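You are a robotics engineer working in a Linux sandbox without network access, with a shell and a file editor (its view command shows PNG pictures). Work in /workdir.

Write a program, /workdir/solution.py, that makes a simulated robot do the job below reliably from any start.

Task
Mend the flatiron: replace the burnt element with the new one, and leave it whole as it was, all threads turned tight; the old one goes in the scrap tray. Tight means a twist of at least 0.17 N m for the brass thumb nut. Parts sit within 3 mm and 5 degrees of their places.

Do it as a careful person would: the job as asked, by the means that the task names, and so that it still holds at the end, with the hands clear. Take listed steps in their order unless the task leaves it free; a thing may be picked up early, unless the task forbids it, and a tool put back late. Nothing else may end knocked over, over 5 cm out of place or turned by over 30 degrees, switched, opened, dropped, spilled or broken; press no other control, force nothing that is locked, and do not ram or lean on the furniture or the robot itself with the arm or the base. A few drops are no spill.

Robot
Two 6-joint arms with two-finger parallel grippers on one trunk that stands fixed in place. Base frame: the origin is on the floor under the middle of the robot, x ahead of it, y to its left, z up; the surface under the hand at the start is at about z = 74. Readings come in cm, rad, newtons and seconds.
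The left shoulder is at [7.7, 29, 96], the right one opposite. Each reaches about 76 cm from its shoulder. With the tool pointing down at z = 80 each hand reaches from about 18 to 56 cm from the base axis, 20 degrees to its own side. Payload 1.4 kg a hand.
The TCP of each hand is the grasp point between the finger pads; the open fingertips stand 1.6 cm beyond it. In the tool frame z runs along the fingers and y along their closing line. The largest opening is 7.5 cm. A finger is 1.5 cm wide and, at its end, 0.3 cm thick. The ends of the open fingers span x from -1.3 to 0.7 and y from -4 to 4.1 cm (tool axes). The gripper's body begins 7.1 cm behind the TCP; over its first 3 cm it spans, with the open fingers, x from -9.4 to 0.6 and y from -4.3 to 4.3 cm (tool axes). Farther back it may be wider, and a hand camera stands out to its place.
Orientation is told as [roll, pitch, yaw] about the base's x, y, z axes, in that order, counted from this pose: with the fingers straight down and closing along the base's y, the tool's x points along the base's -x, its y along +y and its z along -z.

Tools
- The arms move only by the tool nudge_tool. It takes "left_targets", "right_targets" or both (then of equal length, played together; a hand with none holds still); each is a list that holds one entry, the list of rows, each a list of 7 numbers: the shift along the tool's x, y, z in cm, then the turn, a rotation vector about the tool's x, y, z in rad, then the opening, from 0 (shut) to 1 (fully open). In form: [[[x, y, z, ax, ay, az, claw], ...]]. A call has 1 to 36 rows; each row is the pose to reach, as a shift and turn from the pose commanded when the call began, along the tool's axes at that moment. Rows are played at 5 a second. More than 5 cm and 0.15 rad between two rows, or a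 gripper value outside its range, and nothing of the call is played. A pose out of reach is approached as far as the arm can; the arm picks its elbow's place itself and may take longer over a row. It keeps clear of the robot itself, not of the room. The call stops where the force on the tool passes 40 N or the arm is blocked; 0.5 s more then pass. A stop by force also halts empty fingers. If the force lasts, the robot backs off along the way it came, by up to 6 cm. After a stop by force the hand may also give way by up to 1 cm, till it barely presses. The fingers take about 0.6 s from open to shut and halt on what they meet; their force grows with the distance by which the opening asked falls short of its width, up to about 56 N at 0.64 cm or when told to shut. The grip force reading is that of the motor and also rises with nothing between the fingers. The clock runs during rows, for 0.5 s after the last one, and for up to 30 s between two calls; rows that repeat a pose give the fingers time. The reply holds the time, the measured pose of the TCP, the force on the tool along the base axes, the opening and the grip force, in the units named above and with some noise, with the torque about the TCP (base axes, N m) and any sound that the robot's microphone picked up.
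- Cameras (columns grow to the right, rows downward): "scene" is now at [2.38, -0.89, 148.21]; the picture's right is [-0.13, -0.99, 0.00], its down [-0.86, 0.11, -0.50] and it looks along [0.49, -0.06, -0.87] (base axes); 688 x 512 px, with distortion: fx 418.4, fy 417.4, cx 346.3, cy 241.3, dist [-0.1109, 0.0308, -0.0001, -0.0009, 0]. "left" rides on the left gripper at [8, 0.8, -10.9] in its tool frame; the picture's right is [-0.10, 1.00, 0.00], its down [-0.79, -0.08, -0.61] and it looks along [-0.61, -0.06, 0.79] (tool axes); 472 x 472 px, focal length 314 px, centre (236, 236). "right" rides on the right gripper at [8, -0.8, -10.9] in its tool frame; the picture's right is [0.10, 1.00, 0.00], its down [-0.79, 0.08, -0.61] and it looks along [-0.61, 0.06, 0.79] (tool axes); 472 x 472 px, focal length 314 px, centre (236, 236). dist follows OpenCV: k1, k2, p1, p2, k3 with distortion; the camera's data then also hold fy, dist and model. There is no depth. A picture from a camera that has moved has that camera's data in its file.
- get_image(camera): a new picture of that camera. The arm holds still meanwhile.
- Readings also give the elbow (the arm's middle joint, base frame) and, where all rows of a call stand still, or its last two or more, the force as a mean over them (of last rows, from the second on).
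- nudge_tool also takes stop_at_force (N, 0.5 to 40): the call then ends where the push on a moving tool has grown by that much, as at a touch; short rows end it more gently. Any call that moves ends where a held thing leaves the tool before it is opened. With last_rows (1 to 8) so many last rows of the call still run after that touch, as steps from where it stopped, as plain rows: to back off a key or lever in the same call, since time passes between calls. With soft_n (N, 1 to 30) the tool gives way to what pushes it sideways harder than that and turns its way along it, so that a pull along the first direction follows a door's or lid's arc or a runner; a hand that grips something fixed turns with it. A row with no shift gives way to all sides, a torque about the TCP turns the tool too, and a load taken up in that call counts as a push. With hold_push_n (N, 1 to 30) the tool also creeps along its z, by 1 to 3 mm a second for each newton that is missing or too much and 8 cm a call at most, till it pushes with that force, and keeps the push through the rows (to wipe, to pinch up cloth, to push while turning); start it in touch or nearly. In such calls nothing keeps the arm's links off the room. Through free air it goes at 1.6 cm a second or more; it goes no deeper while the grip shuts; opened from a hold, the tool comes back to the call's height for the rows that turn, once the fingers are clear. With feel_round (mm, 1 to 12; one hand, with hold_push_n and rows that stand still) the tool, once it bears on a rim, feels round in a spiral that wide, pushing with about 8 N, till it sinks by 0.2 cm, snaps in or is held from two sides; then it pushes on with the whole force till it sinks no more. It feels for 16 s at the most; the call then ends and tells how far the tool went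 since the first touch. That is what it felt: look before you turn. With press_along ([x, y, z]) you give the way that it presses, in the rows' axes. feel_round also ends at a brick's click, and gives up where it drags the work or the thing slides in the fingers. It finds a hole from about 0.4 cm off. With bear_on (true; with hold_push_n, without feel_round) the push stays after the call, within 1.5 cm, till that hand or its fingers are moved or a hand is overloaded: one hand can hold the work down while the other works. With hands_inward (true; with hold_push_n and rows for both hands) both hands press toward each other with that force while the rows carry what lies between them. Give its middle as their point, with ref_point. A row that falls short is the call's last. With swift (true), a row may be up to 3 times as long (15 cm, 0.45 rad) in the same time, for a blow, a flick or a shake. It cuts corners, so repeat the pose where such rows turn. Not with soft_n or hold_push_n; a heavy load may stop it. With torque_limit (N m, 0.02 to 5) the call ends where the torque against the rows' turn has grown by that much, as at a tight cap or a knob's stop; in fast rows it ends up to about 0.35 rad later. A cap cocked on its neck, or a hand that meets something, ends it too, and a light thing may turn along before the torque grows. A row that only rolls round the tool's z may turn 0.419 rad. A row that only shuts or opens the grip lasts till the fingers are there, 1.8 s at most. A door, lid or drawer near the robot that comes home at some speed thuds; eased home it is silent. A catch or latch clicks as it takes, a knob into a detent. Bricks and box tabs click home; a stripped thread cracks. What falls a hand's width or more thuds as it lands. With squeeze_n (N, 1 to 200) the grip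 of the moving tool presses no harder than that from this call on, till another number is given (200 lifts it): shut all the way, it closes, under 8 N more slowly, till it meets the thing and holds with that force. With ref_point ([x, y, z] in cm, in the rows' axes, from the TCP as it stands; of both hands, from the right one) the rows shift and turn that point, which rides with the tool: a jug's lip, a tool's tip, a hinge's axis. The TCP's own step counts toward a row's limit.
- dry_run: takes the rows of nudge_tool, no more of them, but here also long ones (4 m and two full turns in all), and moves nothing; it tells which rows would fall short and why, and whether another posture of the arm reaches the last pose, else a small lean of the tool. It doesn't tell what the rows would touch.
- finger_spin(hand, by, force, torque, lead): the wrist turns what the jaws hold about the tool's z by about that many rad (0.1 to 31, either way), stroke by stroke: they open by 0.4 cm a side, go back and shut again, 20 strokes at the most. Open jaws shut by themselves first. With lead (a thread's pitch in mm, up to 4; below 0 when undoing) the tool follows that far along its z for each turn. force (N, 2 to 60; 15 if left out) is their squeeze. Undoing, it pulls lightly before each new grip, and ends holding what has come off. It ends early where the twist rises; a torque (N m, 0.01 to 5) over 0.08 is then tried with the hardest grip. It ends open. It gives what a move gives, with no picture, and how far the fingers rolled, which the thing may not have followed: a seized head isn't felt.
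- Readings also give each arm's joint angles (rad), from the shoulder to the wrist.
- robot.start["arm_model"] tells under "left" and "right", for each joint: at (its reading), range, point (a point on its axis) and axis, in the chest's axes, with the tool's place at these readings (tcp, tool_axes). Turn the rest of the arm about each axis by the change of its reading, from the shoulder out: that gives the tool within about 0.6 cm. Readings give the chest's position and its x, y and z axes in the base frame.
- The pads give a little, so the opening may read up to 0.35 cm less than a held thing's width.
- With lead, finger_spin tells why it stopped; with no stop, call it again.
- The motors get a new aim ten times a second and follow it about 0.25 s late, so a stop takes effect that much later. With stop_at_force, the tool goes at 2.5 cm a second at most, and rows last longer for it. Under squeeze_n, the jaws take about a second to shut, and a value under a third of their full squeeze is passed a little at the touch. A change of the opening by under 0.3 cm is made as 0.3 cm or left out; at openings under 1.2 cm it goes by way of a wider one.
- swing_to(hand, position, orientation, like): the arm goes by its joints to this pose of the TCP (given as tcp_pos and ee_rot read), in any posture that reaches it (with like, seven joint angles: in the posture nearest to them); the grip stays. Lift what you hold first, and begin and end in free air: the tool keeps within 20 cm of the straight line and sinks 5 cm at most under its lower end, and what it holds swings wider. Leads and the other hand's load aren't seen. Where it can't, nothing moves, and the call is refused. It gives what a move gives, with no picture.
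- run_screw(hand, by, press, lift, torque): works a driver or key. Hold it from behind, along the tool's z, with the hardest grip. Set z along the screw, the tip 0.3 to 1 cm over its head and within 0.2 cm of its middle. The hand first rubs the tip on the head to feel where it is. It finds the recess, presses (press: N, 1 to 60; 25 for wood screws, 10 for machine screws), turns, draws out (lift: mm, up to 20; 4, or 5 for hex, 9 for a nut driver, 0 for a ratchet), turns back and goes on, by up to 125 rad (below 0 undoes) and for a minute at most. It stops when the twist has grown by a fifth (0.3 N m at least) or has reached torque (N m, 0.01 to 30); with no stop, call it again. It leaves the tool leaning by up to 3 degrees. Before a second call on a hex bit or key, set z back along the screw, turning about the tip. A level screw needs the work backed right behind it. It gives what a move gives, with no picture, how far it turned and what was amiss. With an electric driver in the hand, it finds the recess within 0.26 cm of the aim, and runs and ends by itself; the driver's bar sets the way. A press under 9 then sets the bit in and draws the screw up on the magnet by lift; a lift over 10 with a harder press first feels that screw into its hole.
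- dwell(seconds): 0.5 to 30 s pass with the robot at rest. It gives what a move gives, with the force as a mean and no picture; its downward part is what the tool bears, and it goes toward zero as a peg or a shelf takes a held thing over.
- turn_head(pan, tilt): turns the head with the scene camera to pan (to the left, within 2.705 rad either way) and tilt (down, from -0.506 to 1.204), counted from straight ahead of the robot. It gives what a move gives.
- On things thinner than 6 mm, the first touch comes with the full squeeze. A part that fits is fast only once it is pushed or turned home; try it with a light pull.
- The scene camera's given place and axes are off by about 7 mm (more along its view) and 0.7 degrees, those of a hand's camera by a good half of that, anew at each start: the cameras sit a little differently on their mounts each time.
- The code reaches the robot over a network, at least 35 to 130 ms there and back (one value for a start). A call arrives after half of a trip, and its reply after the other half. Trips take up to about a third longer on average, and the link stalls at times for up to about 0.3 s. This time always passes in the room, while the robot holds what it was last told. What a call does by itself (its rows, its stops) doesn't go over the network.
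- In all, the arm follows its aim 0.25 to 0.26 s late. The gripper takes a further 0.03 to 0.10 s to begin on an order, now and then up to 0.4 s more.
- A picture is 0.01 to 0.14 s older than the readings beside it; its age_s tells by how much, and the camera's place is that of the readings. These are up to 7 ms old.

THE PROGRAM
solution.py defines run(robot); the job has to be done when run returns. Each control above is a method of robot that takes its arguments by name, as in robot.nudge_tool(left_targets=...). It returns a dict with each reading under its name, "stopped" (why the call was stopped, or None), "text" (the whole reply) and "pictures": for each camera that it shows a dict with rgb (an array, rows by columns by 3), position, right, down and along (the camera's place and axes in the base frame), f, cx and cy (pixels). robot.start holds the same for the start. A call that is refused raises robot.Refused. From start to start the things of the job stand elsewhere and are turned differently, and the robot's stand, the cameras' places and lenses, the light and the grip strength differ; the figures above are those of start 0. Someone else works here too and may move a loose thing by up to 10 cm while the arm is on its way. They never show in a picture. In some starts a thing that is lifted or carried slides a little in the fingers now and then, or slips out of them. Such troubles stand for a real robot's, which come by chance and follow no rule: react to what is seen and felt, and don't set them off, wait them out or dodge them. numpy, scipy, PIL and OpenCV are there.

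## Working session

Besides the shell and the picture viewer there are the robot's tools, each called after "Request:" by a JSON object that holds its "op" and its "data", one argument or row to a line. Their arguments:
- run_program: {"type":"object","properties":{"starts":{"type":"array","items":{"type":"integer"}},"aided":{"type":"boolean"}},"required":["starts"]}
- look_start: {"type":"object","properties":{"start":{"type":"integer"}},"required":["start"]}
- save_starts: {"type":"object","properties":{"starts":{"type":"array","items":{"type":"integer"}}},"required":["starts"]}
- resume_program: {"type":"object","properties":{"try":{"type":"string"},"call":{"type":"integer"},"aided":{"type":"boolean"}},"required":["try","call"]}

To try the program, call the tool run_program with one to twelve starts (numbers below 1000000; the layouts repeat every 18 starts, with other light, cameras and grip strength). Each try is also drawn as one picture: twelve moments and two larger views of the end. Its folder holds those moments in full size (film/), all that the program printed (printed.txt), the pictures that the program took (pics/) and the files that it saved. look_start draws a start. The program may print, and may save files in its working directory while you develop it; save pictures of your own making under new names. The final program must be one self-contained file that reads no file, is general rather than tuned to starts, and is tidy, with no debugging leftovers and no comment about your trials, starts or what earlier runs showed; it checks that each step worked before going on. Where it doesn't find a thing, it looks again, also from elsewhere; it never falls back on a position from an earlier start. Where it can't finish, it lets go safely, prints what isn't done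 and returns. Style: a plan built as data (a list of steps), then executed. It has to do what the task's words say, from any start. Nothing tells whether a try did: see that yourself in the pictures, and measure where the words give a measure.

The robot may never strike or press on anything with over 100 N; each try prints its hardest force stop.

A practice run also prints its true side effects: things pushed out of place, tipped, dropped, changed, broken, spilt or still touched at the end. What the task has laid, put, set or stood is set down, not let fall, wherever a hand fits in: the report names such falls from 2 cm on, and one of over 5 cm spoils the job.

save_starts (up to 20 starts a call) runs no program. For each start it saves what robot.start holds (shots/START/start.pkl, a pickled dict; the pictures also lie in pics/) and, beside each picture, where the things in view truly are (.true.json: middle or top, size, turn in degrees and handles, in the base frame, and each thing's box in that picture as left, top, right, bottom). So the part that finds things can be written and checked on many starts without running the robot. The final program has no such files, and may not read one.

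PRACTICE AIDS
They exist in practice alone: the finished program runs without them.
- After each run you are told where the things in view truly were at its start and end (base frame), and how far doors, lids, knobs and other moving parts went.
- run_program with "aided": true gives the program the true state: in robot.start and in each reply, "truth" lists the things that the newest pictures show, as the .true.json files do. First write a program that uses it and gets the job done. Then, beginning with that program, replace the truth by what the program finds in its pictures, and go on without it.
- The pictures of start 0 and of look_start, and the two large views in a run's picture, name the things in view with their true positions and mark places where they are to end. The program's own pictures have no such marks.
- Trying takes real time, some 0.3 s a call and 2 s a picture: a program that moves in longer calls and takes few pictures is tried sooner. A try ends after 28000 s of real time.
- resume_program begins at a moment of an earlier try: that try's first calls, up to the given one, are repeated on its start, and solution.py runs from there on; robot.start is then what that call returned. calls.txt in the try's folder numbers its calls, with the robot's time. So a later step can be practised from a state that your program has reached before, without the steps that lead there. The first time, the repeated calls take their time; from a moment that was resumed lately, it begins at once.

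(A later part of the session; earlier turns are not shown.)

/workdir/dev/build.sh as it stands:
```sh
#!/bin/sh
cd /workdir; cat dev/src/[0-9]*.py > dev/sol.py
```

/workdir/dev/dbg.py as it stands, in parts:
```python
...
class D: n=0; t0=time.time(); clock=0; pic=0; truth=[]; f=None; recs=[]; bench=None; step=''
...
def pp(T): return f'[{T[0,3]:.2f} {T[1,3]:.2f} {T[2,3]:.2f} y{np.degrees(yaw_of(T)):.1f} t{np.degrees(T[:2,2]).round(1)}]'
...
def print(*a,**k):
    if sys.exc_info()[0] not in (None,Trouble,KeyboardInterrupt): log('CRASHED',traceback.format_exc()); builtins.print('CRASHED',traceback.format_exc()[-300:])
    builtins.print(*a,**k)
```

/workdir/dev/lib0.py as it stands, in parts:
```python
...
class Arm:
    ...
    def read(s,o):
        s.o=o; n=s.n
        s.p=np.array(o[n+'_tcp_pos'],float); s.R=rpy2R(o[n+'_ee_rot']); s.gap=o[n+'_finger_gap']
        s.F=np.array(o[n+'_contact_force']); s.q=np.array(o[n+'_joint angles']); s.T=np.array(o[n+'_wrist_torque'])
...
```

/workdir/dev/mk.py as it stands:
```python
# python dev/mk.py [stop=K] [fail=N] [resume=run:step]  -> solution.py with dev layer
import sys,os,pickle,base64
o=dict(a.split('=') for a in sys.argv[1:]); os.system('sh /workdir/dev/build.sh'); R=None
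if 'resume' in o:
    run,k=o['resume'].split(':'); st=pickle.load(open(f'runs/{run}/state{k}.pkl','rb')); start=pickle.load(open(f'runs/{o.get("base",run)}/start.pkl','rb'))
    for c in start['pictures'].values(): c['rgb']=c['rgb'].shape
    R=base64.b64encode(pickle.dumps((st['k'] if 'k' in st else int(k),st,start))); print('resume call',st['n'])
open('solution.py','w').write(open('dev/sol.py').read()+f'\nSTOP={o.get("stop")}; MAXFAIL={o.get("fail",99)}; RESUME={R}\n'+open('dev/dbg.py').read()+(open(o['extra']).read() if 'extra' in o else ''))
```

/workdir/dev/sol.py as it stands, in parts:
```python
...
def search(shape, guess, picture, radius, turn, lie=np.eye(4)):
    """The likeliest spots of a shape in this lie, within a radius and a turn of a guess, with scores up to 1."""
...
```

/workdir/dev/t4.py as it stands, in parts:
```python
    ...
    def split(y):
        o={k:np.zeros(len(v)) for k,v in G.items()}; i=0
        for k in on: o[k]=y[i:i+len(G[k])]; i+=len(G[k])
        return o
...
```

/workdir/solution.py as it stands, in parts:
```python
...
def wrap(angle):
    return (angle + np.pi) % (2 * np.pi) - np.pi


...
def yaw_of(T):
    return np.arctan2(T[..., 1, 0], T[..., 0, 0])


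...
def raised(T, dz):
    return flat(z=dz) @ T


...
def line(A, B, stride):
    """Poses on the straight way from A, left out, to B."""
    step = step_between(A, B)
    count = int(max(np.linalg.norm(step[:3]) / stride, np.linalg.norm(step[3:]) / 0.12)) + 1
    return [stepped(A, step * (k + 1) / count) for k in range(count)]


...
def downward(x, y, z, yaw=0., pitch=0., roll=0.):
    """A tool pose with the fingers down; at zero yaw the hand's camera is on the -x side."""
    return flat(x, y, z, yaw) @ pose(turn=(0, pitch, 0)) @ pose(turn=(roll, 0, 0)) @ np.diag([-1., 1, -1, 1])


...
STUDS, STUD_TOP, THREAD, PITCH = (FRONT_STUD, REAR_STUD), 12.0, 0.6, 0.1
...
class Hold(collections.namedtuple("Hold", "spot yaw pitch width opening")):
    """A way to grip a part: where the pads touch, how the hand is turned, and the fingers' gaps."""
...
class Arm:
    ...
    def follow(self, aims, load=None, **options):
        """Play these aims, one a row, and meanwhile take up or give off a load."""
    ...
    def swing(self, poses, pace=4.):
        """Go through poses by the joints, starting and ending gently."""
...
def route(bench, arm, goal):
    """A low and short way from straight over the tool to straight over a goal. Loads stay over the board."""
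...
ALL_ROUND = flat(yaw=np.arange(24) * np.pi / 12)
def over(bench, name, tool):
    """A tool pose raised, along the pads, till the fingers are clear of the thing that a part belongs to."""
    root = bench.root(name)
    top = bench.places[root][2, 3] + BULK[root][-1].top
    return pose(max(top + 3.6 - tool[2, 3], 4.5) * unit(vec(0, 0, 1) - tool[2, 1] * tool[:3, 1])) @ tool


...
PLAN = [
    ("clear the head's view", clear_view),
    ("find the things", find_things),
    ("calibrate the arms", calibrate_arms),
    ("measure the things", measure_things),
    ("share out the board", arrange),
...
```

View /workdir/view/m.png

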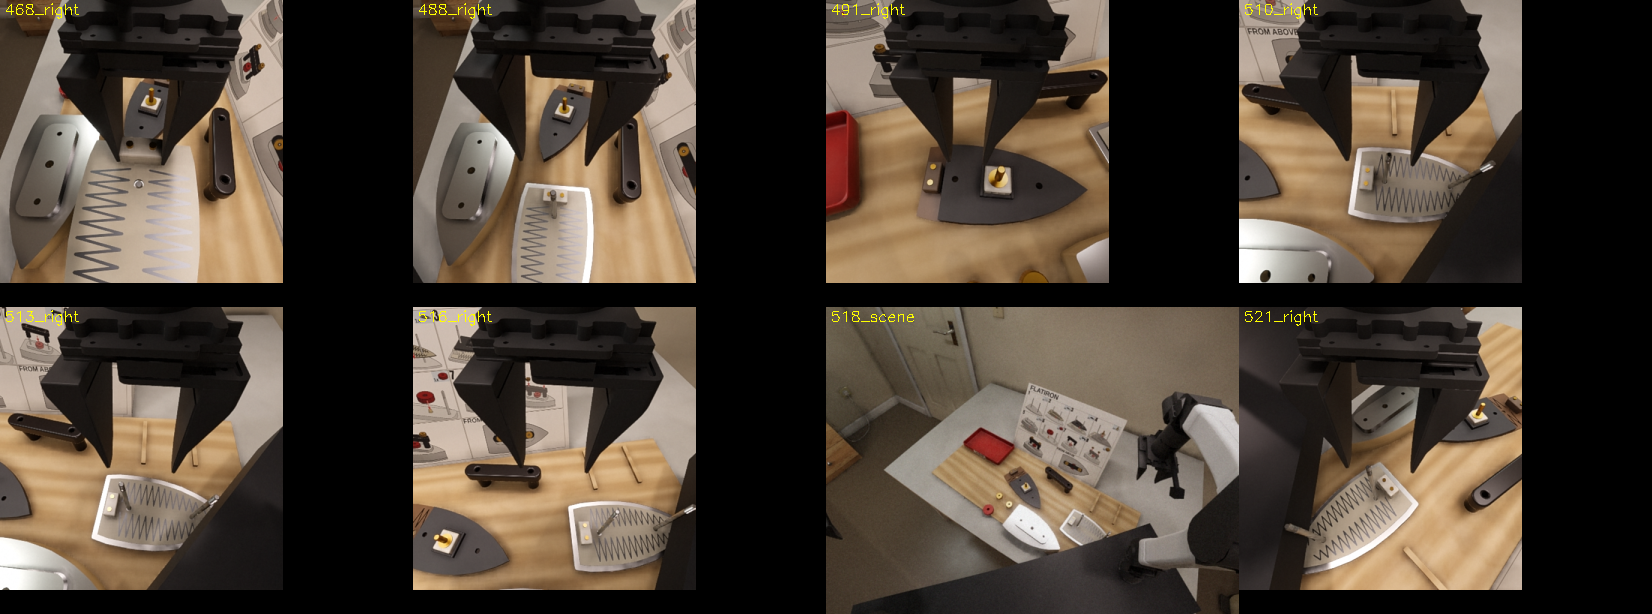

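```bash
cd /workdir && cat > dev/t65.py <<'E'
import glob,re,numpy as np
for f in sorted(glob.glob('runs/0[12]9_*/log.txt')+glob.glob('runs/02[0-8]_*/log.txt')+glob.glob('runs/03*/log.txt')):
    last={}; L=open(f).read().split('\n')
    for i,l in enumerate(L):
        m=re.match(r'\s*(\d+)\s+[\d.]+\s+T (soleplate|pressure plate|chrome cover|black iron handle|red heat knob|new element|burnt element) \[([-\d.]+), ([-\d.]+), ([-\d.]+)\] ([-\d.]+)',l)
        if not m: continue
        n,name,c=int(m[1]),m[2],np.array([float(m[k]) for k in(3,4,5,6)])
        if name in last:
            i0,n0,c0=last[name]; d=c-c0; seg='\n'.join(L[i0:i])
            if name=='soleplate' and np.hypot(*d[:2])>.7 and not re.search(r'TAKE \w+ soleplate|SLIDE|lift|lower',seg) and abs(d[2])<.3 and c[2]<81.2:
                print(f.split('/')[1],name,n0,n,c0,np.round(d,1),sorted(set(re.findall(r' r \S*?(\w+)/\w+ \d',seg))))
        last[name]=(i,n,c)
E
python dev/t65.py | cut -c1-220
```

```text
025_start122 soleplate 431 451 [  25.4  -22.8   80.9 -121. ] [-0.5 -0.6  0.   1. ] ['glance', 'glide', 'pry_apart', 'travel']
036_start158 soleplate 206 227 [  24.2  -13.5   80.9 -117. ] [ 5.5  0.   0.  22. ] ['glide', 'grip', 'shove', 'slide_iron', 'travel', 'views']
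036_start158 soleplate 386 404 [ 29.7 -13.3  80.9 -95. ] [ -4.    2.8   0.  -18. ] ['glide', 'grip', 'shove', 'slide_iron', 'travel', 'views']
036_start158 soleplate 420 436 [  25.7  -10.5   80.9 -113. ] [ -1.1  -2.9   0.  -10. ] ['glide', 'grip', 'keep_at_hand', 'slide_iron', 'travel', 'views']
036_start158 soleplate 496 514 [  24.6  -13.4   80.9 -123. ] [-4.5 -3.1  0.   7. ] ['glide', 'grip', 'shove', 'slide_iron', 'travel', 'views']
036_start158 soleplate 530 548 [  20.1  -16.5   80.9 -116. ] [ 4.   2.9  0.  -2. ] ['glide', 'grip', 'keep_at_hand', 'slide_iron', 'travel', 'views']
036_start158 soleplate 611 633 [  23.8  -13.9   80.9 -118. ] [-3.7 -4.4  0.   1. ] ['glide', 'grip', 'shove', 'slide_iron', 'travel', 'views']
036_start158 soleplate 649 667 [  20.1  -18.3   80.9 -117. ] [  3.    4.7   0.  -11. ] ['glide', 'grip', 'keep_at_hand', 'slide_iron', 'travel', 'views']
036_start158 soleplate 785 802 [  23.7  -14.    80.9 -125. ] [3.4 0.8 0.  9. ] ['glide', 'grip', 'shove', 'slide_iron', 'travel', 'views']
036_start158 soleplate 854 865 [  26.7  -13.7   81.  -122. ] [-1.1 -0.6 -0.1 -5. ] ['free_hand', 'travel', 'views', 'withdraw']
036_start158 soleplate 1107 1122 [  25.6  -14.3   80.9 -127. ] [ -4.6  -4.3   0.  -12. ] ['glide', 'grip']
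036_start158 soleplate 1136 1150 [  21.1  -18.6   80.9 -139. ] [ 2.5  4.1  0.  16. ] ['glide', 'grip']
036_start201 soleplate 209 233 [  34.9  -32.1   80.9 -110. ] [ 6.3 -2.8  0.  41. ] ['glide', 'grip', 'shove', 'slide_iron', 'travel', 'views']
036_start201 soleplate 372 397 [ 41.2 -34.9  80.9 -69. ] [-0.9  2.   0.   4. ] ['glide', 'grip', 'keep_at_hand', 'slide_iron', 'travel', 'views']
036_start201 soleplate 654 672 [ 40.1 -32.6  80.9 -64. ] [ -5.1   0.4   0.  -24. ] ['glide', 'grip', 'travel']
036_start207 soleplate 204 217 [ 27.6 -33.6  80.9 -88. ] [ 0.  -5.1  0.   1. ] ['glide', 'grip']
036_start207 soleplate 355 368 [ 27.6 -38.7  80.9 -87. ] [ 0.4 -5.5  0.   1. ] ['glide', 'grip']
036_start209 soleplate 213 234 [  26.3  -33.2   80.9 -111. ] [-2.4  8.2  0.   0. ] ['glide', 'grip', 'shove', 'slide_iron', 'travel', 'views']
036_start209 soleplate 258 277 [  23.9  -25.    80.9 -111. ] [ 1.3 -7.3  0.  15. ] ['glide', 'grip', 'keep_at_hand', 'slide_iron', 'travel', 'views']
036_start209 soleplate 406 424 [ 25.2 -32.3  80.9 -95. ] [-2.3  7.7  0.   1. ] ['glide', 'grip', 'shove', 'slide_iron', 'travel', 'views']
036_start209 soleplate 448 473 [ 22.9 -24.6  80.9 -94. ] [ 1.7 -7.1  0.   6. ] ['glide', 'grip', 'keep_at_hand', 'slide_iron', 'travel', 'views']
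036_start209 soleplate 541 558 [ 24.6 -31.7  80.9 -88. ] [-0.6 -5.3  0.   2. ] ['glide', 'grip', 'shove', 'slide_iron', 'travel', 'views']
036_start209 soleplate 582 600 [ 24.  -37.   80.9 -86. ] [ 0.8  4.   0.  -1. ] ['glide', 'grip', 'keep_at_hand', 'slide_iron', 'travel', 'views']
036_start209 soleplate 669 687 [ 24.8 -33.   80.9 -87. ] [-0.6 -5.1  0.  -4. ] ['glide', 'grip', 'shove', 'slide_iron', 'travel', 'views']
036_start209 soleplate 721 738 [ 24.2 -38.1  80.9 -91. ] [0.6 4.2 0.  1. ] ['glide', 'grip', 'keep_at_hand', 'slide_iron', 'travel', 'views']
036_start209 soleplate 830 848 [ 24.8 -34.   80.9 -90. ] [ 4.2 -5.8  0.  38. ] ['glide', 'grip', 'shove', 'slide_iron', 'travel', 'views']
036_start209 soleplate 903 928 [ 29.  -39.8  80.9 -52. ] [ -5.2   5.8   0.  -13. ] ['glide', 'grip', 'keep_at_hand', 'slide_iron', 'travel', 'views']
036_start209 soleplate 1316 1337 [ 24.  -33.9  80.9 -68. ] [  3.6   0.6   0.  -31. ] ['glide', 'grip', 'keep_at_hand', 'slide_iron', 'travel', 'views']
037_start158 soleplate 219 237 [ 24.4 -18.9  80.9 -83. ] [ -3.4  -4.5   0.  -11. ] ['drag_iron', 'glide', 'grip', 'shove', 'travel', 'views']
037_start158 soleplate 253 271 [ 21.  -23.4  80.9 -94. ] [3.4 3.8 0.  5. ] ['drag_iron', 'glide', 'grip', 'keep_at_hand', 'travel', 'views']
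037_start158 soleplate 405 423 [ 24.4 -19.6  80.9 -89. ] [ -4.4  -1.4   0.  -21. ] ['drag_iron', 'glide', 'grip', 'shove', 'travel', 'views']
037_start158 soleplate 484 502 [  19.4  -20.7   80.9 -105. ] [ 4.8  1.6  0.  20. ] ['drag_iron', 'glide', 'grip', 'keep_at_hand', 'travel', 'views']
037_start158 soleplate 572 591 [ 24.2 -19.1  80.9 -85. ] [-6.4 -3.5  0.  -4. ] ['drag_iron', 'glide', 'grip', 'shove', 'travel', 'views']
037_start158 soleplate 678 697 [ 17.8 -22.9  80.9 -89. ] [7.1 3.8 0.  2. ] ['drag_iron', 'glide', 'grip', 'keep_at_hand', 'travel', 'views']
037_start158 soleplate 760 761 [ 24.9 -19.1  80.9 -87. ] [ -2.2  -2.2   0.  -16. ] ['travel']
037_start158 soleplate 875 893 [  22.6  -21.3   80.9 -103. ] [ -2.8  -3.9   0.  -11. ] ['glide', 'grip', 'shove']
037_start158 soleplate 908 928 [  19.8  -25.2   80.9 -114. ] [6.4 5.5 0.  2. ] ['drag_iron', 'glide', 'grip', 'keep_at_hand', 'travel', 'views']
037_start158 soleplate 1094 1112 [  26.2  -19.7   80.9 -112. ] [-6.4 -2.9  0.   7. ] ['drag_iron', 'glide', 'grip', 'shove', 'travel', 'views']
037_start158 soleplate 1167 1184 [  19.8  -22.6   80.9 -105. ] [ 2.7  4.1  0.  -1. ] ['drag_iron', 'glide', 'grip', 'keep_at_hand', 'travel', 'views']
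037_start201 soleplate 208 219 [  34.4  -24.    80.9 -100. ] [ 2.7  1.1  0.  10. ] ['glide', 'grip', 'shove']
037_start201 soleplate 368 388 [ 37.1 -22.9  80.9 -89. ] [ 4.9  8.1  0.  15. ] ['drag_iron', 'glide', 'grip', 'shove', 'travel', 'views']
037_start201 soleplate 434 457 [ 42.4 -14.5  80.9 -78. ] [ -8.2  -9.8   0.  -18. ] ['drag_iron', 'glide', 'grip', 'keep_at_hand', 'travel', 'views']
037_start201 soleplate 518 536 [ 34.3 -24.3  80.9 -96. ] [-1.5 -5.5  0.   2. ] ['drag_iron', 'glide', 'grip', 'shove', 'travel', 'views']
037_start201 soleplate 648 666 [ 32.5 -29.5  80.9 -95. ] [-0.1  5.3  0.   2. ] ['drag_iron', 'glide', 'grip', 'shove', 'travel', 'views']
037_start201 soleplate 789 808 [ 32.6 -24.1  80.9 -94. ] [-0.7 -7.8  0.  -1. ] ['drag_iron', 'glide', 'grip', 'shove', 'travel', 'views']
037_start202 soleplate 204 223 [  28.9  -19.8   80.9 -130. ] [7.8 2.3 0.  6. ] ['drag_iron', 'glide', 'grip', 'shove', 'travel', 'views']
037_start202 soleplate 374 393 [  36.7  -17.5   80.9 -124. ] [ -3.8   7.4   0.  -25. ] ['drag_iron', 'glide', 'grip', 'shove', 'travel', 'views']
037_start202 soleplate 404 422 [  32.9  -10.1   80.9 -149. ] [-0.9  2.   0.  15. ] ['drag_iron', 'glide', 'grip', 'shove', 'travel', 'views']
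037_start202 soleplate 446 466 [  32.    -8.1   80.9 -134. ] [ -3.1 -12.    0.    3. ] ['drag_iron', 'glide', 'grip', 'keep_at_hand', 'travel', 'views']
037_start202 soleplate 528 547 [  28.9  -20.1   80.9 -131. ] [5.2 6.9 0.  0. ] ['drag_iron', 'glide', 'grip', 'shove', 'travel', 'views']
037_start202 soleplate 550 566 [  34.1  -13.2   80.9 -131. ] [ 1.1 -0.6  0.   0. ] ['drag_iron', 'glide', 'grip', 'shove', 'travel', 'views']
037_start202 soleplate 590 609 [  35.2  -13.8   80.9 -131. ] [-5.8 -6.   0.  -1. ] ['drag_iron', 'glide', 'grip', 'keep_at_hand', 'travel', 'views']
037_start202 soleplate 673 691 [  29.4  -19.8   80.9 -132. ] [6.6 1.8 0.  0. ] ['drag_iron', 'glide', 'grip', 'shove', 'travel', 'views']
037_start202 soleplate 694 713 [  36.   -18.    80.9 -132. ] [ 2.1 -1.6  0.   0. ] ['drag_iron', 'glide', 'grip', 'shove', 'travel', 'views']
037_start202 soleplate 737 759 [  38.1  -19.6   80.9 -132. ] [-9.1 -0.2  0.   0. ] ['drag_iron', 'glide', 'grip', 'keep_at_hand', 'travel', 'views']
037_start202 soleplate 849 868 [  29.   -19.8   80.9 -132. ] [ 4.1  7.3  0.  -1. ] ['drag_iron', 'glide', 'grip', 'shove', 'travel', 'views']
037_start202 soleplate 871 888 [  33.1  -12.5   80.9 -133. ] [  1.7  -1.5   0.  -14. ] ['drag_iron', 'glide', 'grip', 'shove', 'travel', 'views']
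037_start202 soleplate 938 960 [  34.8  -14.    80.9 -147. ] [-5.2 -6.7  0.   0. ] ['drag_iron', 'glide', 'grip', 'keep_at_hand', 'travel', 'views']
037_start202 soleplate 1136 1155 [  29.6  -20.7   80.9 -147. ] [8.1 3.  0.  0. ] ['drag_iron', 'glide', 'grip', 'shove', 'travel', 'views']
037_start202 soleplate 1202 1223 [  37.7  -17.7   80.9 -147. ] [-9.2 -1.2  0.   4. ] ['drag_iron', 'glide', 'grip', 'keep_at_hand', 'travel', 'views']
037_start204 soleplate 209 228 [  33.3  -22.3   80.9 -118. ] [ 6.3  4.1  0.  14. ] ['drag_iron', 'glide', 'grip', 'shove', 'travel', 'views']
037_start204 soleplate 379 400 [  39.5  -18.2   80.9 -103. ] [ 2.1 -5.3  0.   2. ] ['drag_iron', 'glide', 'grip', 'shove', 'travel', 'views']
037_start204 soleplate 403 421 [  41.6  -23.5   80.9 -101. ] [-0.8  0.1  0.   4. ] ['drag_iron', 'glide', 'grip', 'shove', 'travel', 'views']
037_start204 soleplate 467 491 [ 40.8 -23.4  80.9 -97. ] [ -7.6   0.7   0.  -39. ] ['drag_iron', 'glide', 'grip', 'keep_at_hand', 'travel', 'views']
037_start204 soleplate 502 518 [  33.2  -22.7   80.9 -136. ] [-0.6  1.   0.   3. ] ['drag_iron', 'glide', 'grip', 'keep_at_hand', 'travel', 'views']
037_start204 soleplate 521 538 [  32.6  -21.7   80.9 -133. ] [ 0.5 -1.1  0.   5. ] ['drag_iron', 'glide', 'grip', 'keep_at_hand', 'travel', 'views']
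037_start204 soleplate 570 588 [  33.1  -22.8   80.9 -128. ] [ 2.5  5.7  0.  -1. ] ['drag_iron', 'glide', 'grip', 'shove', 'travel', 'views']
037_start204 soleplate 591 607 [  35.6  -17.1   80.9 -129. ] [0.9 0.2 0.  0. ] ['drag_iron', 'glide', 'grip', 'shove', 'travel', 'views']
037_start204 soleplate 631 650 [  36.5  -16.9   80.9 -129. ] [-2.9 -6.1  0.   0. ] ['drag_iron', 'glide', 'grip', 'keep_at_hand', 'travel', 'views']
037_start204 soleplate 708 728 [  33.6  -23.    80.9 -129. ] [5.6 4.4 0.  0. ] ['drag_iron', 'glide', 'grip', 'shove', 'travel', 'views']
037_start204 soleplate 731 747 [  39.2  -18.6   80.9 -129. ] [-1.   0.9  0.   0. ] ['drag_iron', 'glide', 'grip', 'shove', 'travel', 'views']
037_start204 soleplate 771 790 [  38.2  -17.7   80.9 -129. ] [-5.8 -4.   0.  -1. ] ['drag_iron', 'glide', 'grip', 'keep_at_hand', 'travel', 'views']
037_start204 soleplate 793 811 [  32.4  -21.7   80.9 -130. ] [ 0.7 -1.1  0.   5. ] ['drag_iron', 'glide', 'grip', 'keep_at_hand', 'travel', 'views']
037_start204 soleplate 896 914 [  33.1  -22.8   80.9 -125. ] [4.1 4.3 0.  1. ] ['drag_iron', 'glide', 'grip', 'shove', 'travel', 'views']
037_start204 soleplate 917 934 [  37.2  -18.5   80.9 -124. ] [ 1.   0.3  0.  -6. ] ['drag_iron', 'glide', 'grip', 'shove', 'travel', 'views']
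037_start204 soleplate 1004 1022 [  38.2  -18.2   80.9 -130. ] [-5.7 -3.7  0.   2. ] ['drag_iron', 'glide', 'grip', 'keep_at_hand', 'travel', 'views']
037_start204 soleplate 1025 1042 [  32.5  -21.9   80.9 -128. ] [ 0.7 -1.   0.   6. ] ['drag_iron', 'glide', 'grip', 'keep_at_hand', 'travel', 'views']
037_start204 soleplate 1179 1198 [  33.2  -22.9   80.9 -122. ] [ 5.1  6.1  0.  -3. ] ['drag_iron', 'glide', 'grip', 'shove', 'travel', 'views']
037_start204 soleplate 1243 1262 [  38.3  -16.8   80.9 -125. ] [-5.4 -5.1  0.   0. ] ['drag_iron', 'glide', 'grip', 'keep_at_hand', 'travel', 'views']
037_start207 soleplate 205 224 [  27.   -30.6   80.9 -105. ] [-3.4  7.5  0.  -4. ] ['drag_iron', 'glide', 'grip', 'shove', 'travel', 'views']
037_start207 soleplate 248 268 [  23.6  -23.1   80.9 -109. ] [ 3.2 -7.4  0.   5. ] ['drag_iron', 'glide', 'grip', 'keep_at_hand', 'travel', 'views']
037_start207 soleplate 396 414 [  26.8  -30.6   80.9 -103. ] [-3.3  3.9  0.  -6. ] ['drag_iron', 'glide', 'grip', 'shove', 'travel', 'views']
037_start207 soleplate 449 467 [  23.4  -26.6   80.9 -109. ] [ 3.4 -3.9  0.  16. ] ['drag_iron', 'glide', 'grip', 'keep_at_hand', 'travel', 'views']
037_start207 soleplate 527 545 [ 26.8 -30.5  80.9 -93. ] [-3.1  3.5  0.  -4. ] ['drag_iron', 'glide', 'grip', 'shove', 'travel', 'views']
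037_start207 soleplate 548 564 [ 23.7 -27.   80.9 -97. ] [-0.6  0.5  0.   0. ] ['drag_iron', 'glide', 'grip', 'shove', 'travel', 'views']
037_start207 soleplate 580 598 [ 23.1 -26.5  80.9 -97. ] [ 4.8 -3.8  0.   1. ] ['drag_iron', 'glide', 'grip', 'keep_at_hand', 'travel', 'views']
037_start207 soleplate 657 675 [ 27.7 -30.3  80.9 -96. ] [ -4.   -5.5   0.  -13. ] ['drag_iron', 'glide', 'grip', 'shove', 'travel', 'views']
037_start207 soleplate 718 736 [  23.5  -35.5   80.9 -108. ] [3.7 4.7 0.  2. ] ['drag_iron', 'glide', 'grip', 'keep_at_hand', 'travel', 'views']
037_start207 soleplate 817 835 [  27.2  -30.7   80.9 -106. ] [ -3.4   3.2   0.  -10. ] ['drag_iron', 'glide', 'grip', 'shove', 'travel', 'views']
037_start207 soleplate 902 920 [  23.6  -27.1   80.9 -114. ] [ 3.1 -3.3  0.  18. ] ['drag_iron', 'glide', 'grip', 'keep_at_hand', 'travel', 'views']
037_start207 soleplate 1092 1110 [ 26.7 -30.4  80.9 -96. ] [-2.8 -4.3  0.   7. ] ['drag_iron', 'glide', 'grip', 'shove', 'travel', 'views']
037_start207 soleplate 1148 1167 [ 23.9 -34.7  80.9 -89. ] [  3.7   4.3   0.  -13. ] ['drag_iron', 'glide', 'grip', 'keep_at_hand', 'travel', 'views']
037_start209 soleplate 204 223 [  26.1  -22.3   80.9 -103. ] [ -3.    6.7   0.  -14. ] ['drag_iron', 'glide', 'grip', 'shove', 'travel', 'views']
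037_start209 soleplate 247 268 [  23.1  -15.6   80.9 -117. ] [ 3.1 -7.2  0.   7. ] ['drag_iron', 'glide', 'grip', 'keep_at_hand', 'travel', 'views']
037_start209 soleplate 394 412 [  26.   -22.8   80.9 -109. ] [ -2.7   5.4   0.  -13. ] ['drag_iron', 'glide', 'grip', 'shove', 'travel', 'views']
037_start209 soleplate 455 476 [  23.   -16.8   80.9 -120. ] [ 3.5 -6.1  0.   6. ] ['drag_iron', 'glide', 'grip', 'keep_at_hand', 'travel', 'views']
037_start209 soleplate 535 553 [  26.5  -22.9   80.9 -114. ] [-3.   4.1  0.  -5. ] ['drag_iron', 'glide', 'grip', 'shove', 'travel', 'views']
037_start209 soleplate 556 572 [  23.5  -18.8   80.9 -119. ] [-0.5  1.3  0.  -1. ] ['drag_iron', 'glide', 'grip', 'shove', 'travel', 'views']
037_start209 soleplate 588 606 [  23.   -17.5   80.9 -120. ] [ 3.8 -5.2  0.   3. ] ['drag_iron', 'glide', 'grip', 'keep_at_hand', 'travel', 'views']
037_start209 soleplate 946 964 [  26.8  -22.7   80.9 -117. ] [ -3.    3.4   0.  -12. ] ['drag_iron', 'glide', 'grip', 'shove', 'travel', 'views']
037_start209 soleplate 967 983 [  23.8  -19.3   80.9 -129. ] [-0.9  1.6  0.   0. ] ['drag_iron', 'glide', 'grip', 'shove', 'travel', 'views']
037_start209 soleplate 1007 1025 [  22.9  -17.7   80.9 -129. ] [ 4.  -5.4  0.   5. ] ['drag_iron', 'glide', 'grip', 'keep_at_hand', 'travel', 'views']
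037_start209 soleplate 1113 1131 [  26.9  -23.1   80.9 -124. ] [ -2.9   3.3   0.  -14. ] ['drag_iron', 'glide', 'grip', 'shove', 'travel', 'views']
037_start209 soleplate 1134 1151 [  24.   -19.8   80.9 -138. ] [-1.9  2.1  0.   5. ] ['drag_iron', 'glide', 'grip', 'shove', 'travel', 'views']
037_start209 soleplate 1198 1218 [  22.1  -17.7   80.9 -133. ] [ 4.9 -5.5  0.  19. ] ['drag_iron', 'glide', 'grip', 'keep_at_hand', 'travel', 'views']
037_start209 soleplate 1406 1424 [  27.1  -23.2   80.9 -114. ] [-4.   4.7  0.   6. ] ['drag_iron', 'glide', 'grip', 'shove', 'travel', 'views']
037_start209 soleplate 1470 1487 [  23.1  -18.5   80.9 -108. ] [  1.9  -3.2   0.  -11. ] ['drag_iron', 'glide', 'grip', 'keep_at_hand', 'travel', 'views']
```

```bash
cd /workdir && cat dev/dbg.py | cut -c1-260
```

```text
# ================= dev layer =================
import pickle, time, base64, traceback, sys
np.set_printoptions(precision=2, suppress=True, linewidth=250)
class D: n=0; t0=time.time(); clock=0; pic=0; truth=[]; f=None; recs=[]; bench=None; step=''
def log(*a):
    if D.f is None: D.f=open('log.txt','w')
    print(f'{D.n:4d} {D.clock:6.1f}',*a,file=D.f,flush=True)
def pp(T): return f'[{T[0,3]:.2f} {T[1,3]:.2f} {T[2,3]:.2f} y{np.degrees(yaw_of(T)):.1f} t{np.degrees(T[:2,2]).round(1)}]'
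def ss(s): return f'{s[:3]}{np.degrees(s[3:]).round(1)}'
def tlog(*names):
    for t in D.truth or []:
        if not names or any(n.split()[-1] in t['name'] for n in names):
            if 'leaflet' not in t['name']: log('      T',t['name'],t.get('centre'),t['yaw'],t.get('tilt'),t.get('foot_top_z'))
class Proxy:
    def __init__(s,r): s.r=r; s.start=r.start; s.Refused=r.Refused
    def __getattr__(s,k):
        def call(**kw):
            D.n+=1; o=getattr(s.r,k)(**kw); D.clock=o.get('clock',D.clock); D.truth=o.get('truth')
            x=[l for l in o['text'].split('\n') if l and not l.startswith(('clock','left','right','chest','head','truth'))]
            if x and k!='get_image': log('   TEXT',x)
            return o
        return call
def overlay(tag,pictures,items):
    ims=[]
    for P in pictures[:3]:
        s=1.5; im=cv2.resize((255*(P.rgb/255)**.7).astype(np.uint8)[...,::-1],None,fx=s,fy=s)
        for shape,T in items:
            p=apply(T,contour(shape,point(inverse(T)@P.eye))[0])
            if len(p):
                for a in (P.project(p[P.shows(p)])+.5)*s-.5: cv2.circle(im,tuple((a*16).astype(int)),14,(0,255,0),-1,cv2.LINE_AA,4)
        ims.append(im[::-1,::-1] if im.shape[0]==im.shape[1] else im)
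    D.pic+=1; nm=f'o{D.n:04d}_{tag.replace(" ","_")}'; cv2.imwrite(nm+'.jpg',np.hstack(ims),[1,80]); return nm
def state(b): return dict(bench={k:(None if k=='lost' else v) for k,v in vars(b).items() if k not in('robot','arms','left','right','failed_grips')},arms={a.name:{k:(tuple(v) if isinstance(v,Hold) else v) for k,v in vars(a).items() if k!='robot'} for a in b.arm
def wrapf(owner,name):
    def deco(g):
        f=getattr(owner,name) if owner else globals()[name]
        w=lambda *a,**k:g(f,*a,**k)
        setattr(owner,name,w) if owner else globals().__setitem__(name,w)
    return deco
@wrapf(Arm,'follow')
def _(f,a,aims,**k):
    try: f(a,aims,**k)
    finally: log('  ',a.name[0],'/'.join(x.name for x in traceback.extract_stack()[-9:-2] if x.name[0] not in '_<')[-38:],len(aims),pp(a.pose),'lag',ss(step_between(a.aim,a.pose)),'F',a.reply[a.name+'_contact_force'],'tw',a.twist,'g',a.gap,a.reply[a.name+'_gri
@wrapf(Arm,'photograph')
def _(f,a):
    P=f(a); P.n=D.n; b=D.bench
    with open('shots.pkl','ab') as o: pickle.dump(dict(n=D.n,arm=a.name,step=D.step,eye=P.eye,tool=P.tool,gap=a.gap,f=P.focal[0],held=a.held,grasp=a.grasp,places=b.places,carrier=b.carrier,seats=b.seats,truth=D.truth),o)
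    return P
@wrapf(None,'fit')
def _(f,*a,**k): o=f(*a,**k); D.recs.append(o); return o
@wrapf(None,'search')
def _(f,*a,**k): o=f(*a,**k); D.scores=[s for s,_ in o]; return o
@wrapf(None,'recognise')
def _(f,b,name,pics,*a,**k):
    D.recs=[]; old=b.places.get(name,np.eye(4)); t=time.process_time(); ok=f(b,name,pics,*a,**k); T=D.recs[-1][0]
    log('SEE',name,ok,pp(T),'d',ss(step_between(old,T)),'score',np.array(D.scores),'share',np.array([r[1] for r in D.recs]),'view',np.array([r[2] for r in D.recs]),f'{time.process_time()-t:.1f}s',overlay('see '+name,pics,[(b.shape(name),T)])); tlog(name); retu
@wrapf(None,'check_grasp')
def _(f,b,a,*x,**k):
    D.recs=[]; old=a.grasp; P=f(b,a,*x,**k)
    log('GRASP',a.held,'d',ss(step_between(old,a.grasp)),'nom',ss(step_between(inverse(a.hold.tool),a.grasp)),'share',np.array([r[1] for r in D.recs]),pp(a.pose@a.grasp),overlay('grasp '+a.held,[P],[(b.shape(a.held),P.tool@a.grasp)])); tlog(a.held); return P
@wrapf(None,'sits')
def _(f,b,name,pics):
    ok=f(b,name,pics); c='soleplate'; T,q,v=D.recs[-1]
    log('SITS',name,ok,ss(step_between(b.pose_of(name),T@b.on_root(name))),round(q,2),round(v,2),overlay('sits '+name,pics,[(b.shape(c,name),T)])); tlog(name,'soleplate'); return ok
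@wrapf(None,'depth_on_studs')
def _(f,b,a):
    d=f(b,a)
    if getattr(D,'dn',0)!=D.n: D.dn=D.n; log('DEPTH',a.held,round(d,2),pp(inverse(b.places['soleplate']@SEATS[a.held])@a.pose@a.grasp)); tlog(a.held,'soleplate')
    return d
@wrapf(None,'lower')
def _(f,a,place,*x):
    try: return f(a,place,*x)
    finally: log('LOWER',a.held,pp(inverse(place)@a.pose@a.grasp)); tlog(a.held,'soleplate')
@wrapf(None,'wind_back')
def _(f,b,name,*x):
    o=f(b,name,*x); log('WIND',name,round(turns_out(b,name),2),pp(b.places['soleplate']),np.array(D.recs[-1][1:])); tlog(name,'soleplate'); return o
@wrapf(None,'turn_tight')
def _(f,b,name):
    tlog(name); o=f(b,name); log('TIGHT',name,o); tlog(name,'soleplate'); return o
@wrapf(None,'recover')
def _(f,b,*x):
    log('RECOVER'); tlog(); D.fails=getattr(D,'fails',0)+1
    pickle.dump(dict(state(b),k=TITLES.index(D.step),lost=b.lost and (b.lost[0].name,b.lost[1])),open(f'stateR{D.fails}.pkl','wb'))
    if D.fails>MAXFAIL: raise KeyboardInterrupt
    return f(b,*x)
@wrapf(Trouble,'__init__')
def _(f,s,*a): f(s,*a); log('TROUBLE',*a)
@wrapf(None,'carry_out')
def _(f,b,title,*x):
    D.bench=b; D.step=title; k=TITLES.index(title); log('STEP',k,title,int(time.time()-D.t0)); pickle.dump(state(b),open(f'state{k}.pkl','wb'))
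    if k==STOP: raise KeyboardInterrupt
    if k==5: log('SPOTS',{n:pp(T) for n,T in b.spots.items()},[np.degrees(a.offsets) for a in b.arms])
    return f(b,title,*x)
TITLES=[s[0] for s in PLAN]+["let go safely"]
@wrapf(None,'run')
def _(f,robot):
    r=Proxy(robot)
    if RESUME:
        k,st,start=pickle.loads(base64.b64decode(RESUME)); r.start=start; D.n=st['n']; del PLAN[:k]
        for c in start['pictures'].values(): c['rgb']=np.zeros(c['rgb'],np.uint8)
        @wrapf(Bench,'__init__')
        def _(g,b,robot):
            g(b,robot); vars(b).update(st['bench'])
            for a in b.arms: vars(a).update(st['arms'][a.name]); a.hold=a.hold and Hold(*a.hold)
            if 'lost' in st:
                b.lost=st['lost'] and (getattr(b,st['lost'][0]),st['lost'][1]); t,act,*x=PLAN[0]; once=[1]
                def first(*a):
                    if once: once.pop(); raise Trouble('resumed')
                    return act(*a)
                PLAN[0]=(t,first,*x)
    else: pickle.dump(robot.start,open('start.pkl','wb'))
    try: f(r)
    except KeyboardInterrupt: print('dev stop at',D.step)
    except Exception: log(traceback.format_exc()); print('CRASH',D.step,traceback.format_exc()[-300:])
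    import resource; log('END',int(time.time()-D.t0),resource.getrusage(0).ru_maxrss//1000,'MB cpu',int(time.process_time()))
@wrapf(None,'sight_shaft')
def _(f,seat,P):
    T=f(seat,P); log('SHAFT',point(inverse(seat)@T),np.array([r[1]*r[2] for r in D.recs[-9:]]),overlay('shaft',[P],[([Prism(disc(0,0,.3),.8,.8)],T)])); tlog('thermostat','knob','soleplate'); return T
@wrapf(None,'vote')
def _(f,*a): o=f(*a); D.votes.append(o); return o
D.votes=[]
@wrapf(None,'recognise_fallen')
def _(f,b,name,pics,*a):
    D.votes=[]; t=time.process_time(); ok=f(b,name,pics,*a); V=sorted(D.votes,key=lambda v:-v[0]); T=b.places[name] if ok else V[0][1]
    q=[v for v,U in V if U is T][0]; other=max([0]+[v for v,U in V if apart(U,T)>.7 or abs(tilt_of(U)-tilt_of(T))>.2])
    log('FALLEN',name,ok,a,point(T,z=max(p.top for p in SHAPES[name])/2),f'tilt {np.degrees(tilt_of(T)):.0f} vote {q:.2f} other {other:.2f} n{len(V)} {time.process_time()-t:.0f}s',overlay('fallen '+name,pics,[(b.shape(name),T)])); tlog(name); return ok
@wrapf(None,'shade_share')
def _(f,name,*a): o=f(name,*a); log('SHADE',name,round(o,2)); return o
@wrapf(None,'element_clings')
def _(f,*a): o=f(*a); log('CLINGS',o,D.recs[-1][1]); return o
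@wrapf(None,'take')
def _(f,b,a,name,hold): log('TAKE',a.name,name,round(hold.yaw,1),round(hold.pitch,2),round(float(hold_ease(b,a,name,hold,b.pose_of(name))),1)); return f(b,a,name,hold)
@wrapf(None,'feel_tip')
def _(f,*a): log('FEEL'); f(*a); log('FELT')
import builtins
def print(*a,**k):
    if sys.exc_info()[0] not in (None,Trouble,KeyboardInterrupt): log('CRASHED',traceback.format_exc()); builtins.print('CRASHED',traceback.format_exc()[-300:])
    builtins.print(*a,**k)
```

```bash
cd /workdir
ls runs/031_start151/film runs/032_start146/film; cat > dev/x_limbo.py <<'E'

# practice: repeat one swing at several heights and paces, and see whether the iron is touched
def iron(b):
    b.robot.get_image(camera='right'); t=[t for t in D.truth if t['name']=='soleplate']
    return t and np.array([*t[0]['centre'][:2],t[0]['yaw']/6])
def limbo(b):
    a=b.right; start=a.aim; a.opening=2.6; goal=downward(26.32,-23.35,92.01,0); goal=None
    holds=[Hold((3.7,0,STUD_TOP-.5),yaw,0,.45,2.6) for yaw in yaw_of(ALL_ROUND)]
    goal=over(b,'soleplate',b.places['soleplate']@min(holds,key=lambda h:abs(wrap(yaw_of(b.places['soleplate']@h.tool)-np.radians(93.3)))).tool)
    way=route(b,a,goal); ref=np.array([24.9,-19.1,-87/6])
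    for pace,dz in TRIALS:
        a.follow(line(a.aim,raised(start,dz),1.)); a.follow([a.aim]*2)
        try: a.swing(raised(way,dz),pace)
        except Trouble as e: print(str(e)[:90])
        now=iron(b); print(pace,dz,pp(a.pose),'iron',now,flush=True)
        if np.abs(now-ref).max()>.15: break
        a.follow(line(a.aim,raised(a.aim,4),1.)); a.swing(raised(way[::-1],max(dz,0)+3),2.)
    raise KeyboardInterrupt
TRIALS=[(4,3),(4,2),(4,1.5),(4,1),(4,.5),(4,0),(4,-.5),(4,-1),(4,-1.5),(4,-2),(4,-2.5)]
for k in (21,18,15,13,10,7): PLAN[k:k]=[(f"shove {k}",limbo)]
TITLES=[s[0] for s in PLAN]+["let go safely"]
E
python dev/mk.py resume=037_start158:18 extra=dev/x_limbo.py; python -m py_compile solution.py
```

```text
runs/031_start151/film:
00_0s.png
01_31s.png
02_68s.png
03_92s.png
04_129s.png
05_214s.png
06_270s.png
07_375s.png
08_465s.png
09_576s.png
10_774s.png
11_780s.png

runs/032_start146/film:
00_0s.png
01_30s.png
02_46s.png
03_72s.png
04_97s.png
05_146s.png
06_174s.png
07_218s.png
08_270s.png
09_340s.png
10_400s.png
11_456s.png
resume call 760
```

Request:
{"op": "resume_program", "data": {
  "try": "037_start158",
  "call": 760,
  "aided": true
}}

```text
start 158: the program crashed; ended at 1006 s after 3 calls; force stops 0; side effects: none; picture: runs/038_start158/film.png
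truly, at the start (base frame, cm): soleplate middle [42.7, -3.7, 80.9], turned -140.0 degrees; new element middle [26.8, -38.0, 76.6], turned -138.0 degrees; chrome cover middle [42.7, -3.7, 78.0], turned -140.0 degrees; red heat knob middle [43.4, -3.1, 80.9], turned -140.0 degrees; black iron handle middle [43.6, -2.9, 82.9], turned -140.0 degrees; brass thumb nut middle [47.0, 0.0, 86.3], turned -140.0 degrees; brass thumb nut middle [39.8, -6.1, 86.3], turned -140.0 degrees; scrap top [70.3, 2.2, 75.3], turned -138.0 degrees; iron repair board middle [42.7, -10.4, 74.8], turned -138.0 degrees; iron leaflet middle [59.8, -29.5, 87.3], turned -138.0 degrees
truly, at the end (base frame, cm): soleplate middle [24.9, -19.1, 80.9], turned -87.0 degrees; new element middle [24.8, -19.0, 76.6], turned -87.0 degrees; pressure plate middle [42.1, -3.2, 76.0], turned -173.0 degrees; thermostat middle [44.2, -2.9, 78.1], turned -173.0 degrees; chrome cover middle [36.3, -19.6, 77.2], turned -85.0 degrees; red heat knob middle [49.6, -17.0, 75.5], turned -108.0 degrees; black iron handle middle [34.6, 1.5, 77.5], turned -142.0 degrees; brass thumb nut middle [45.6, -21.4, 75.7], turned -6.0 degrees; brass thumb nut middle [45.1, -12.6, 75.7], turned 22.0 degrees; burnt element middle [45.8, -2.9, 75.8], turned -170.0 degrees; scrap top [70.3, 2.2, 75.3], turned -138.0 degrees; iron repair board middle [42.7, -10.4, 74.8], turned -138.0 degrees; scrap tray middle [70.3, 2.2, 76.3], turned -138.0 degrees; iron leaflet middle [59.8, -29.5, 87.3], turned -138.0 degrees
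_info()[0] not in (None,Trouble,KeyboardInterrupt): log('CRASHED',traceback.format_exc()); builtins.print('CRASHED',traceback.format_exc()[-300:])
                                                                  ~~~^^^^^^^^^^^^^^^^^^^^^^^^^^^^^^^^^^
  File "solution.py", line 1980, in log
    print(f'{D.n:4d} {D.clock:6.1f}',*a,file=D.f,flush=True)
    ~~~~~^^^^^^^^^^^^^^^^^^^^^^^^^^^^^^^^^^^^^^^^^^^^^^^^^^^
  File "solution.py", line 2110, in print
    if sys.exc_info()[0] not in (None,Trouble,KeyboardInterrupt): log('CRASHED',traceback.format_exc()); builtins.print('CRASHED',traceback.format_exc()[-300:])
                                                                                ~~~~~~~~~~~~~~~~~~~~^^
    return "".join(format_exception(sys.exception(), limit=limit, chain=chain))
                   ~~~~~~~~~~~~~~~~^^^^^^^^^^^^^^^^^^^^^^^^^^^^^^^^^^^^^^^^^^^
    te = TracebackException(type(value), value, tb, limit=limit, compact=True)
    self.stack = StackSummary._extract_from_extended_frame_gen(
                 ~~~~~~~~~~~~~~~~~~~~~~~~~~~~~~~~~~~~~~~~~~~~~^
        _walk_tb_with_full_positions(exc_traceback),
        ^^^^^^^^^^^^^^^^^^^^^^^^^^^^^^^^^^^^^^^^^^^^
        limit=limit, lookup_lines=lookup_lines,
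        ^^^^^^^^^^^^^^^^^^^^^^^^^^^^^^^^^^^^^^^
        capture_locals=capture_locals)
        ^^^^^^^^^^^^^^^^^^^^^^^^^^^^^^
    f.line
    self._set_lines()
    ~~~~~~~~~~~~~~~^^
    line = linecache.getline(self.filename, lineno).rstrip()
           ~~~~~~~~~~~~~~~~~^^^^^^^^^^^^^^^^^^^^^^^
    lines = getlines(filename, module_globals)
RecursionError: maximum recursion depth exceeded
```

```bash
cd /workdir && cut -c1-200 runs/038_start158/log.txt | head -20; grep -v "^  \|^$" runs/038_start158/printed.txt | head -10 | cut -c1-200; sed -i 's/^    print(f.{D.n:4d} {D.clock:6.1f}.,\*a,file=D.f,flush=True)/    __import__("builtins").print(f"{D.n:4d} {D.clock:6.1f}",*a,file=D.f,flush=True)/' dev/dbg.py; grep -n "file=D.f" dev/dbg.py
```

```text
 760    0.0 STEP 18 shove 15 1595
 761 1005.2    r run/carry_out/limbo 4 [51.44 -2.47 83.04 y98.8 t[-2.1  9.2]] lag [ 0.13 -0.   -4.17][-0.5  1.1 -0.2] F [2.3, 1.3, 0.0] tw -0.02 g 2.61 0.0
 762 1006.2    r run/carry_out/limbo 2 [51.58 -2.40 83.26 y99.0 t[-1.6  9.5]] lag [ 0.27  0.07 -3.94][-0.3  0.6 -0.2] F [0.8, -0.1, 0.4] tw -0.05 g 2.61 0.0
Traceback (most recent call last):
Refused: row 1 steps farther than a row can; nothing moved
During handling of the above exception, another exception occurred:
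Traceback (most recent call last):
RecursionError: maximum recursion depth exceeded
During handling of the above exception, another exception occurred:
Traceback (most recent call last):
RecursionError: maximum recursion depth exceeded
During handling of the above exception, another exception occurred:
Traceback (most recent call last):
9:    __import__("builtins").print(f"{D.n:4d} {D.clock:6.1f}",*a,file=D.f,flush=True)
```

```bash
cd /workdir && python - <<'E'
s=open('dev/x_limbo.py').read()
s=s.replace("a.follow(line(a.aim,raised(start,dz),1.)); a.follow([a.aim]*2)","a.follow(line(a.aim,start,1.)); a.follow([a.aim]*2); ramp=np.clip((np.arange(41)-3)/14,0,1)")
s=s.replace("a.swing(raised(way,dz),pace)","a.swing(raised(way,dz*ramp),pace)").replace("a.swing(raised(way[::-1],max(dz,0)+3),2.)","a.swing(raised(way,(max(dz,0)+3)*ramp)[::-1],2.)")
s=s.replace("a.follow(line(a.aim,raised(a.aim,4),1.))","a.follow(line(a.aim,raised(way[-1],max(dz,0)+3),1.))")
open('dev/x_limbo.py','w').write(s)
E
python dev/mk.py resume=037_start158:18 extra=dev/x_limbo.py
```

```text
resume call 760
```

Request:
{"op": "resume_program", "data": {
  "try": "037_start158",
  "call": 760,
  "aided": true
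}}

```text
start 158: the program ran to its end; ended at 1119 s after 77 calls; force stops 0; side effects: none; picture: runs/039_start158/film.png
truly, at the start (base frame, cm): soleplate middle [42.7, -3.7, 80.9], turned -140.0 degrees; new element middle [26.8, -38.0, 76.6], turned -138.0 degrees; chrome cover middle [42.7, -3.7, 78.0], turned -140.0 degrees; red heat knob middle [43.4, -3.1, 80.9], turned -140.0 degrees; black iron handle middle [43.6, -2.9, 82.9], turned -140.0 degrees; brass thumb nut middle [47.0, 0.0, 86.3], turned -140.0 degrees; brass thumb nut middle [39.8, -6.1, 86.3], turned -140.0 degrees; scrap top [70.3, 2.2, 75.3], turned -138.0 degrees; iron repair board middle [42.7, -10.4, 74.8], turned -138.0 degrees; iron leaflet middle [59.8, -29.5, 87.3], turned -138.0 degrees
truly, at the end (base frame, cm): soleplate middle [24.9, -19.1, 80.9], turned -87.0 degrees; new element middle [24.8, -19.0, 76.6], turned -87.0 degrees; pressure plate middle [42.1, -3.2, 76.0], turned -173.0 degrees; thermostat middle [44.2, -2.9, 78.1], turned -173.0 degrees; chrome cover middle [36.3, -19.6, 77.2], turned -85.0 degrees; red heat knob middle [49.6, -17.0, 75.5], turned -108.0 degrees; black iron handle middle [34.6, 1.5, 77.5], turned -142.0 degrees; brass thumb nut middle [45.6, -21.4, 75.7], turned -6.0 degrees; brass thumb nut middle [45.1, -12.6, 75.7], turned 22.0 degrees; burnt element middle [45.8, -2.9, 75.8], turned -170.0 degrees; scrap top [70.3, 2.2, 75.3], turned -138.0 degrees; iron leaflet middle [59.8, -29.5, 87.3], turned -138.0 degrees; iron repair board middle [42.7, -10.4, 74.8], turned -138.0 degrees
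the right arm was stopped: stopped in row 10 (right hand): the arm was blocked; the comman
4 3 [25.54 -23.19 93.71 y93.2 t[-1.3 -0.1]] iron [ 24.9 -19.1 -14.5]
Couldn't shove 15: the right arm was stopped: stopped in row 2 (right hand): the arm was blocked; the commanded pose is now the measured one.
Couldn't shove 15: the right arm was stopped: stopped in row 14 (right hand): the arm was blocked; the commanded pose is now the measured one.
4 3 [26.28 -23.51 95.11 y93.5 t[-0.  -0.5]] iron [ 24.9 -19.1 -14.5]
4 2 [26.43 -23.55 94.08 y93.5 t[-0.  -0.3]] iron [ 24.9 -19.1 -14.5]
4 1.5 [26.33 -23.40 93.45 y93.4 t[-0.3 -0.5]] iron [ 24.9 -19.1 -14.5]
4 1 [26.44 -23.52 93.08 y93.2 t[-0.  -0.3]] iron [ 24.9 -19.1 -14.5]
4 0.5 [26.30 -23.45 92.50 y93.2 t[-0.2 -0.5]] iron [ 24.9 -19.1 -14.5]
4 0 [26.41 -23.63 92.13 y93.1 t[-0.  -0.3]] iron [ 24.9 -19.1 -14.5]
4 -0.5 [26.43 -23.61 91.57 y93.3 t[ 0.1 -0.4]] iron [ 24.9 -19.1 -14.5]
4 -1 [26.40 -23.41 91.09 y93.3 t[ 0.1 -0.5]] iron [ 24.9 -19.1 -14.5]
4 -1.5 [26.40 -23.51 90.64 y93.2 t[ 0.1 -0.4]] iron [ 24.9 -19.1 -14.5]
4 -2 [26.37 -23.56 90.06 y93.4 t[ 0.1 -0.4]] iron [ 24.9 -19.1 -14.5]
4 -2.5 [26.35 -23.53 89.60 y93.3 t[-0.  -0.4]] iron [ 24.9 -19.1 -14.5]
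dev stop at shove 15
```

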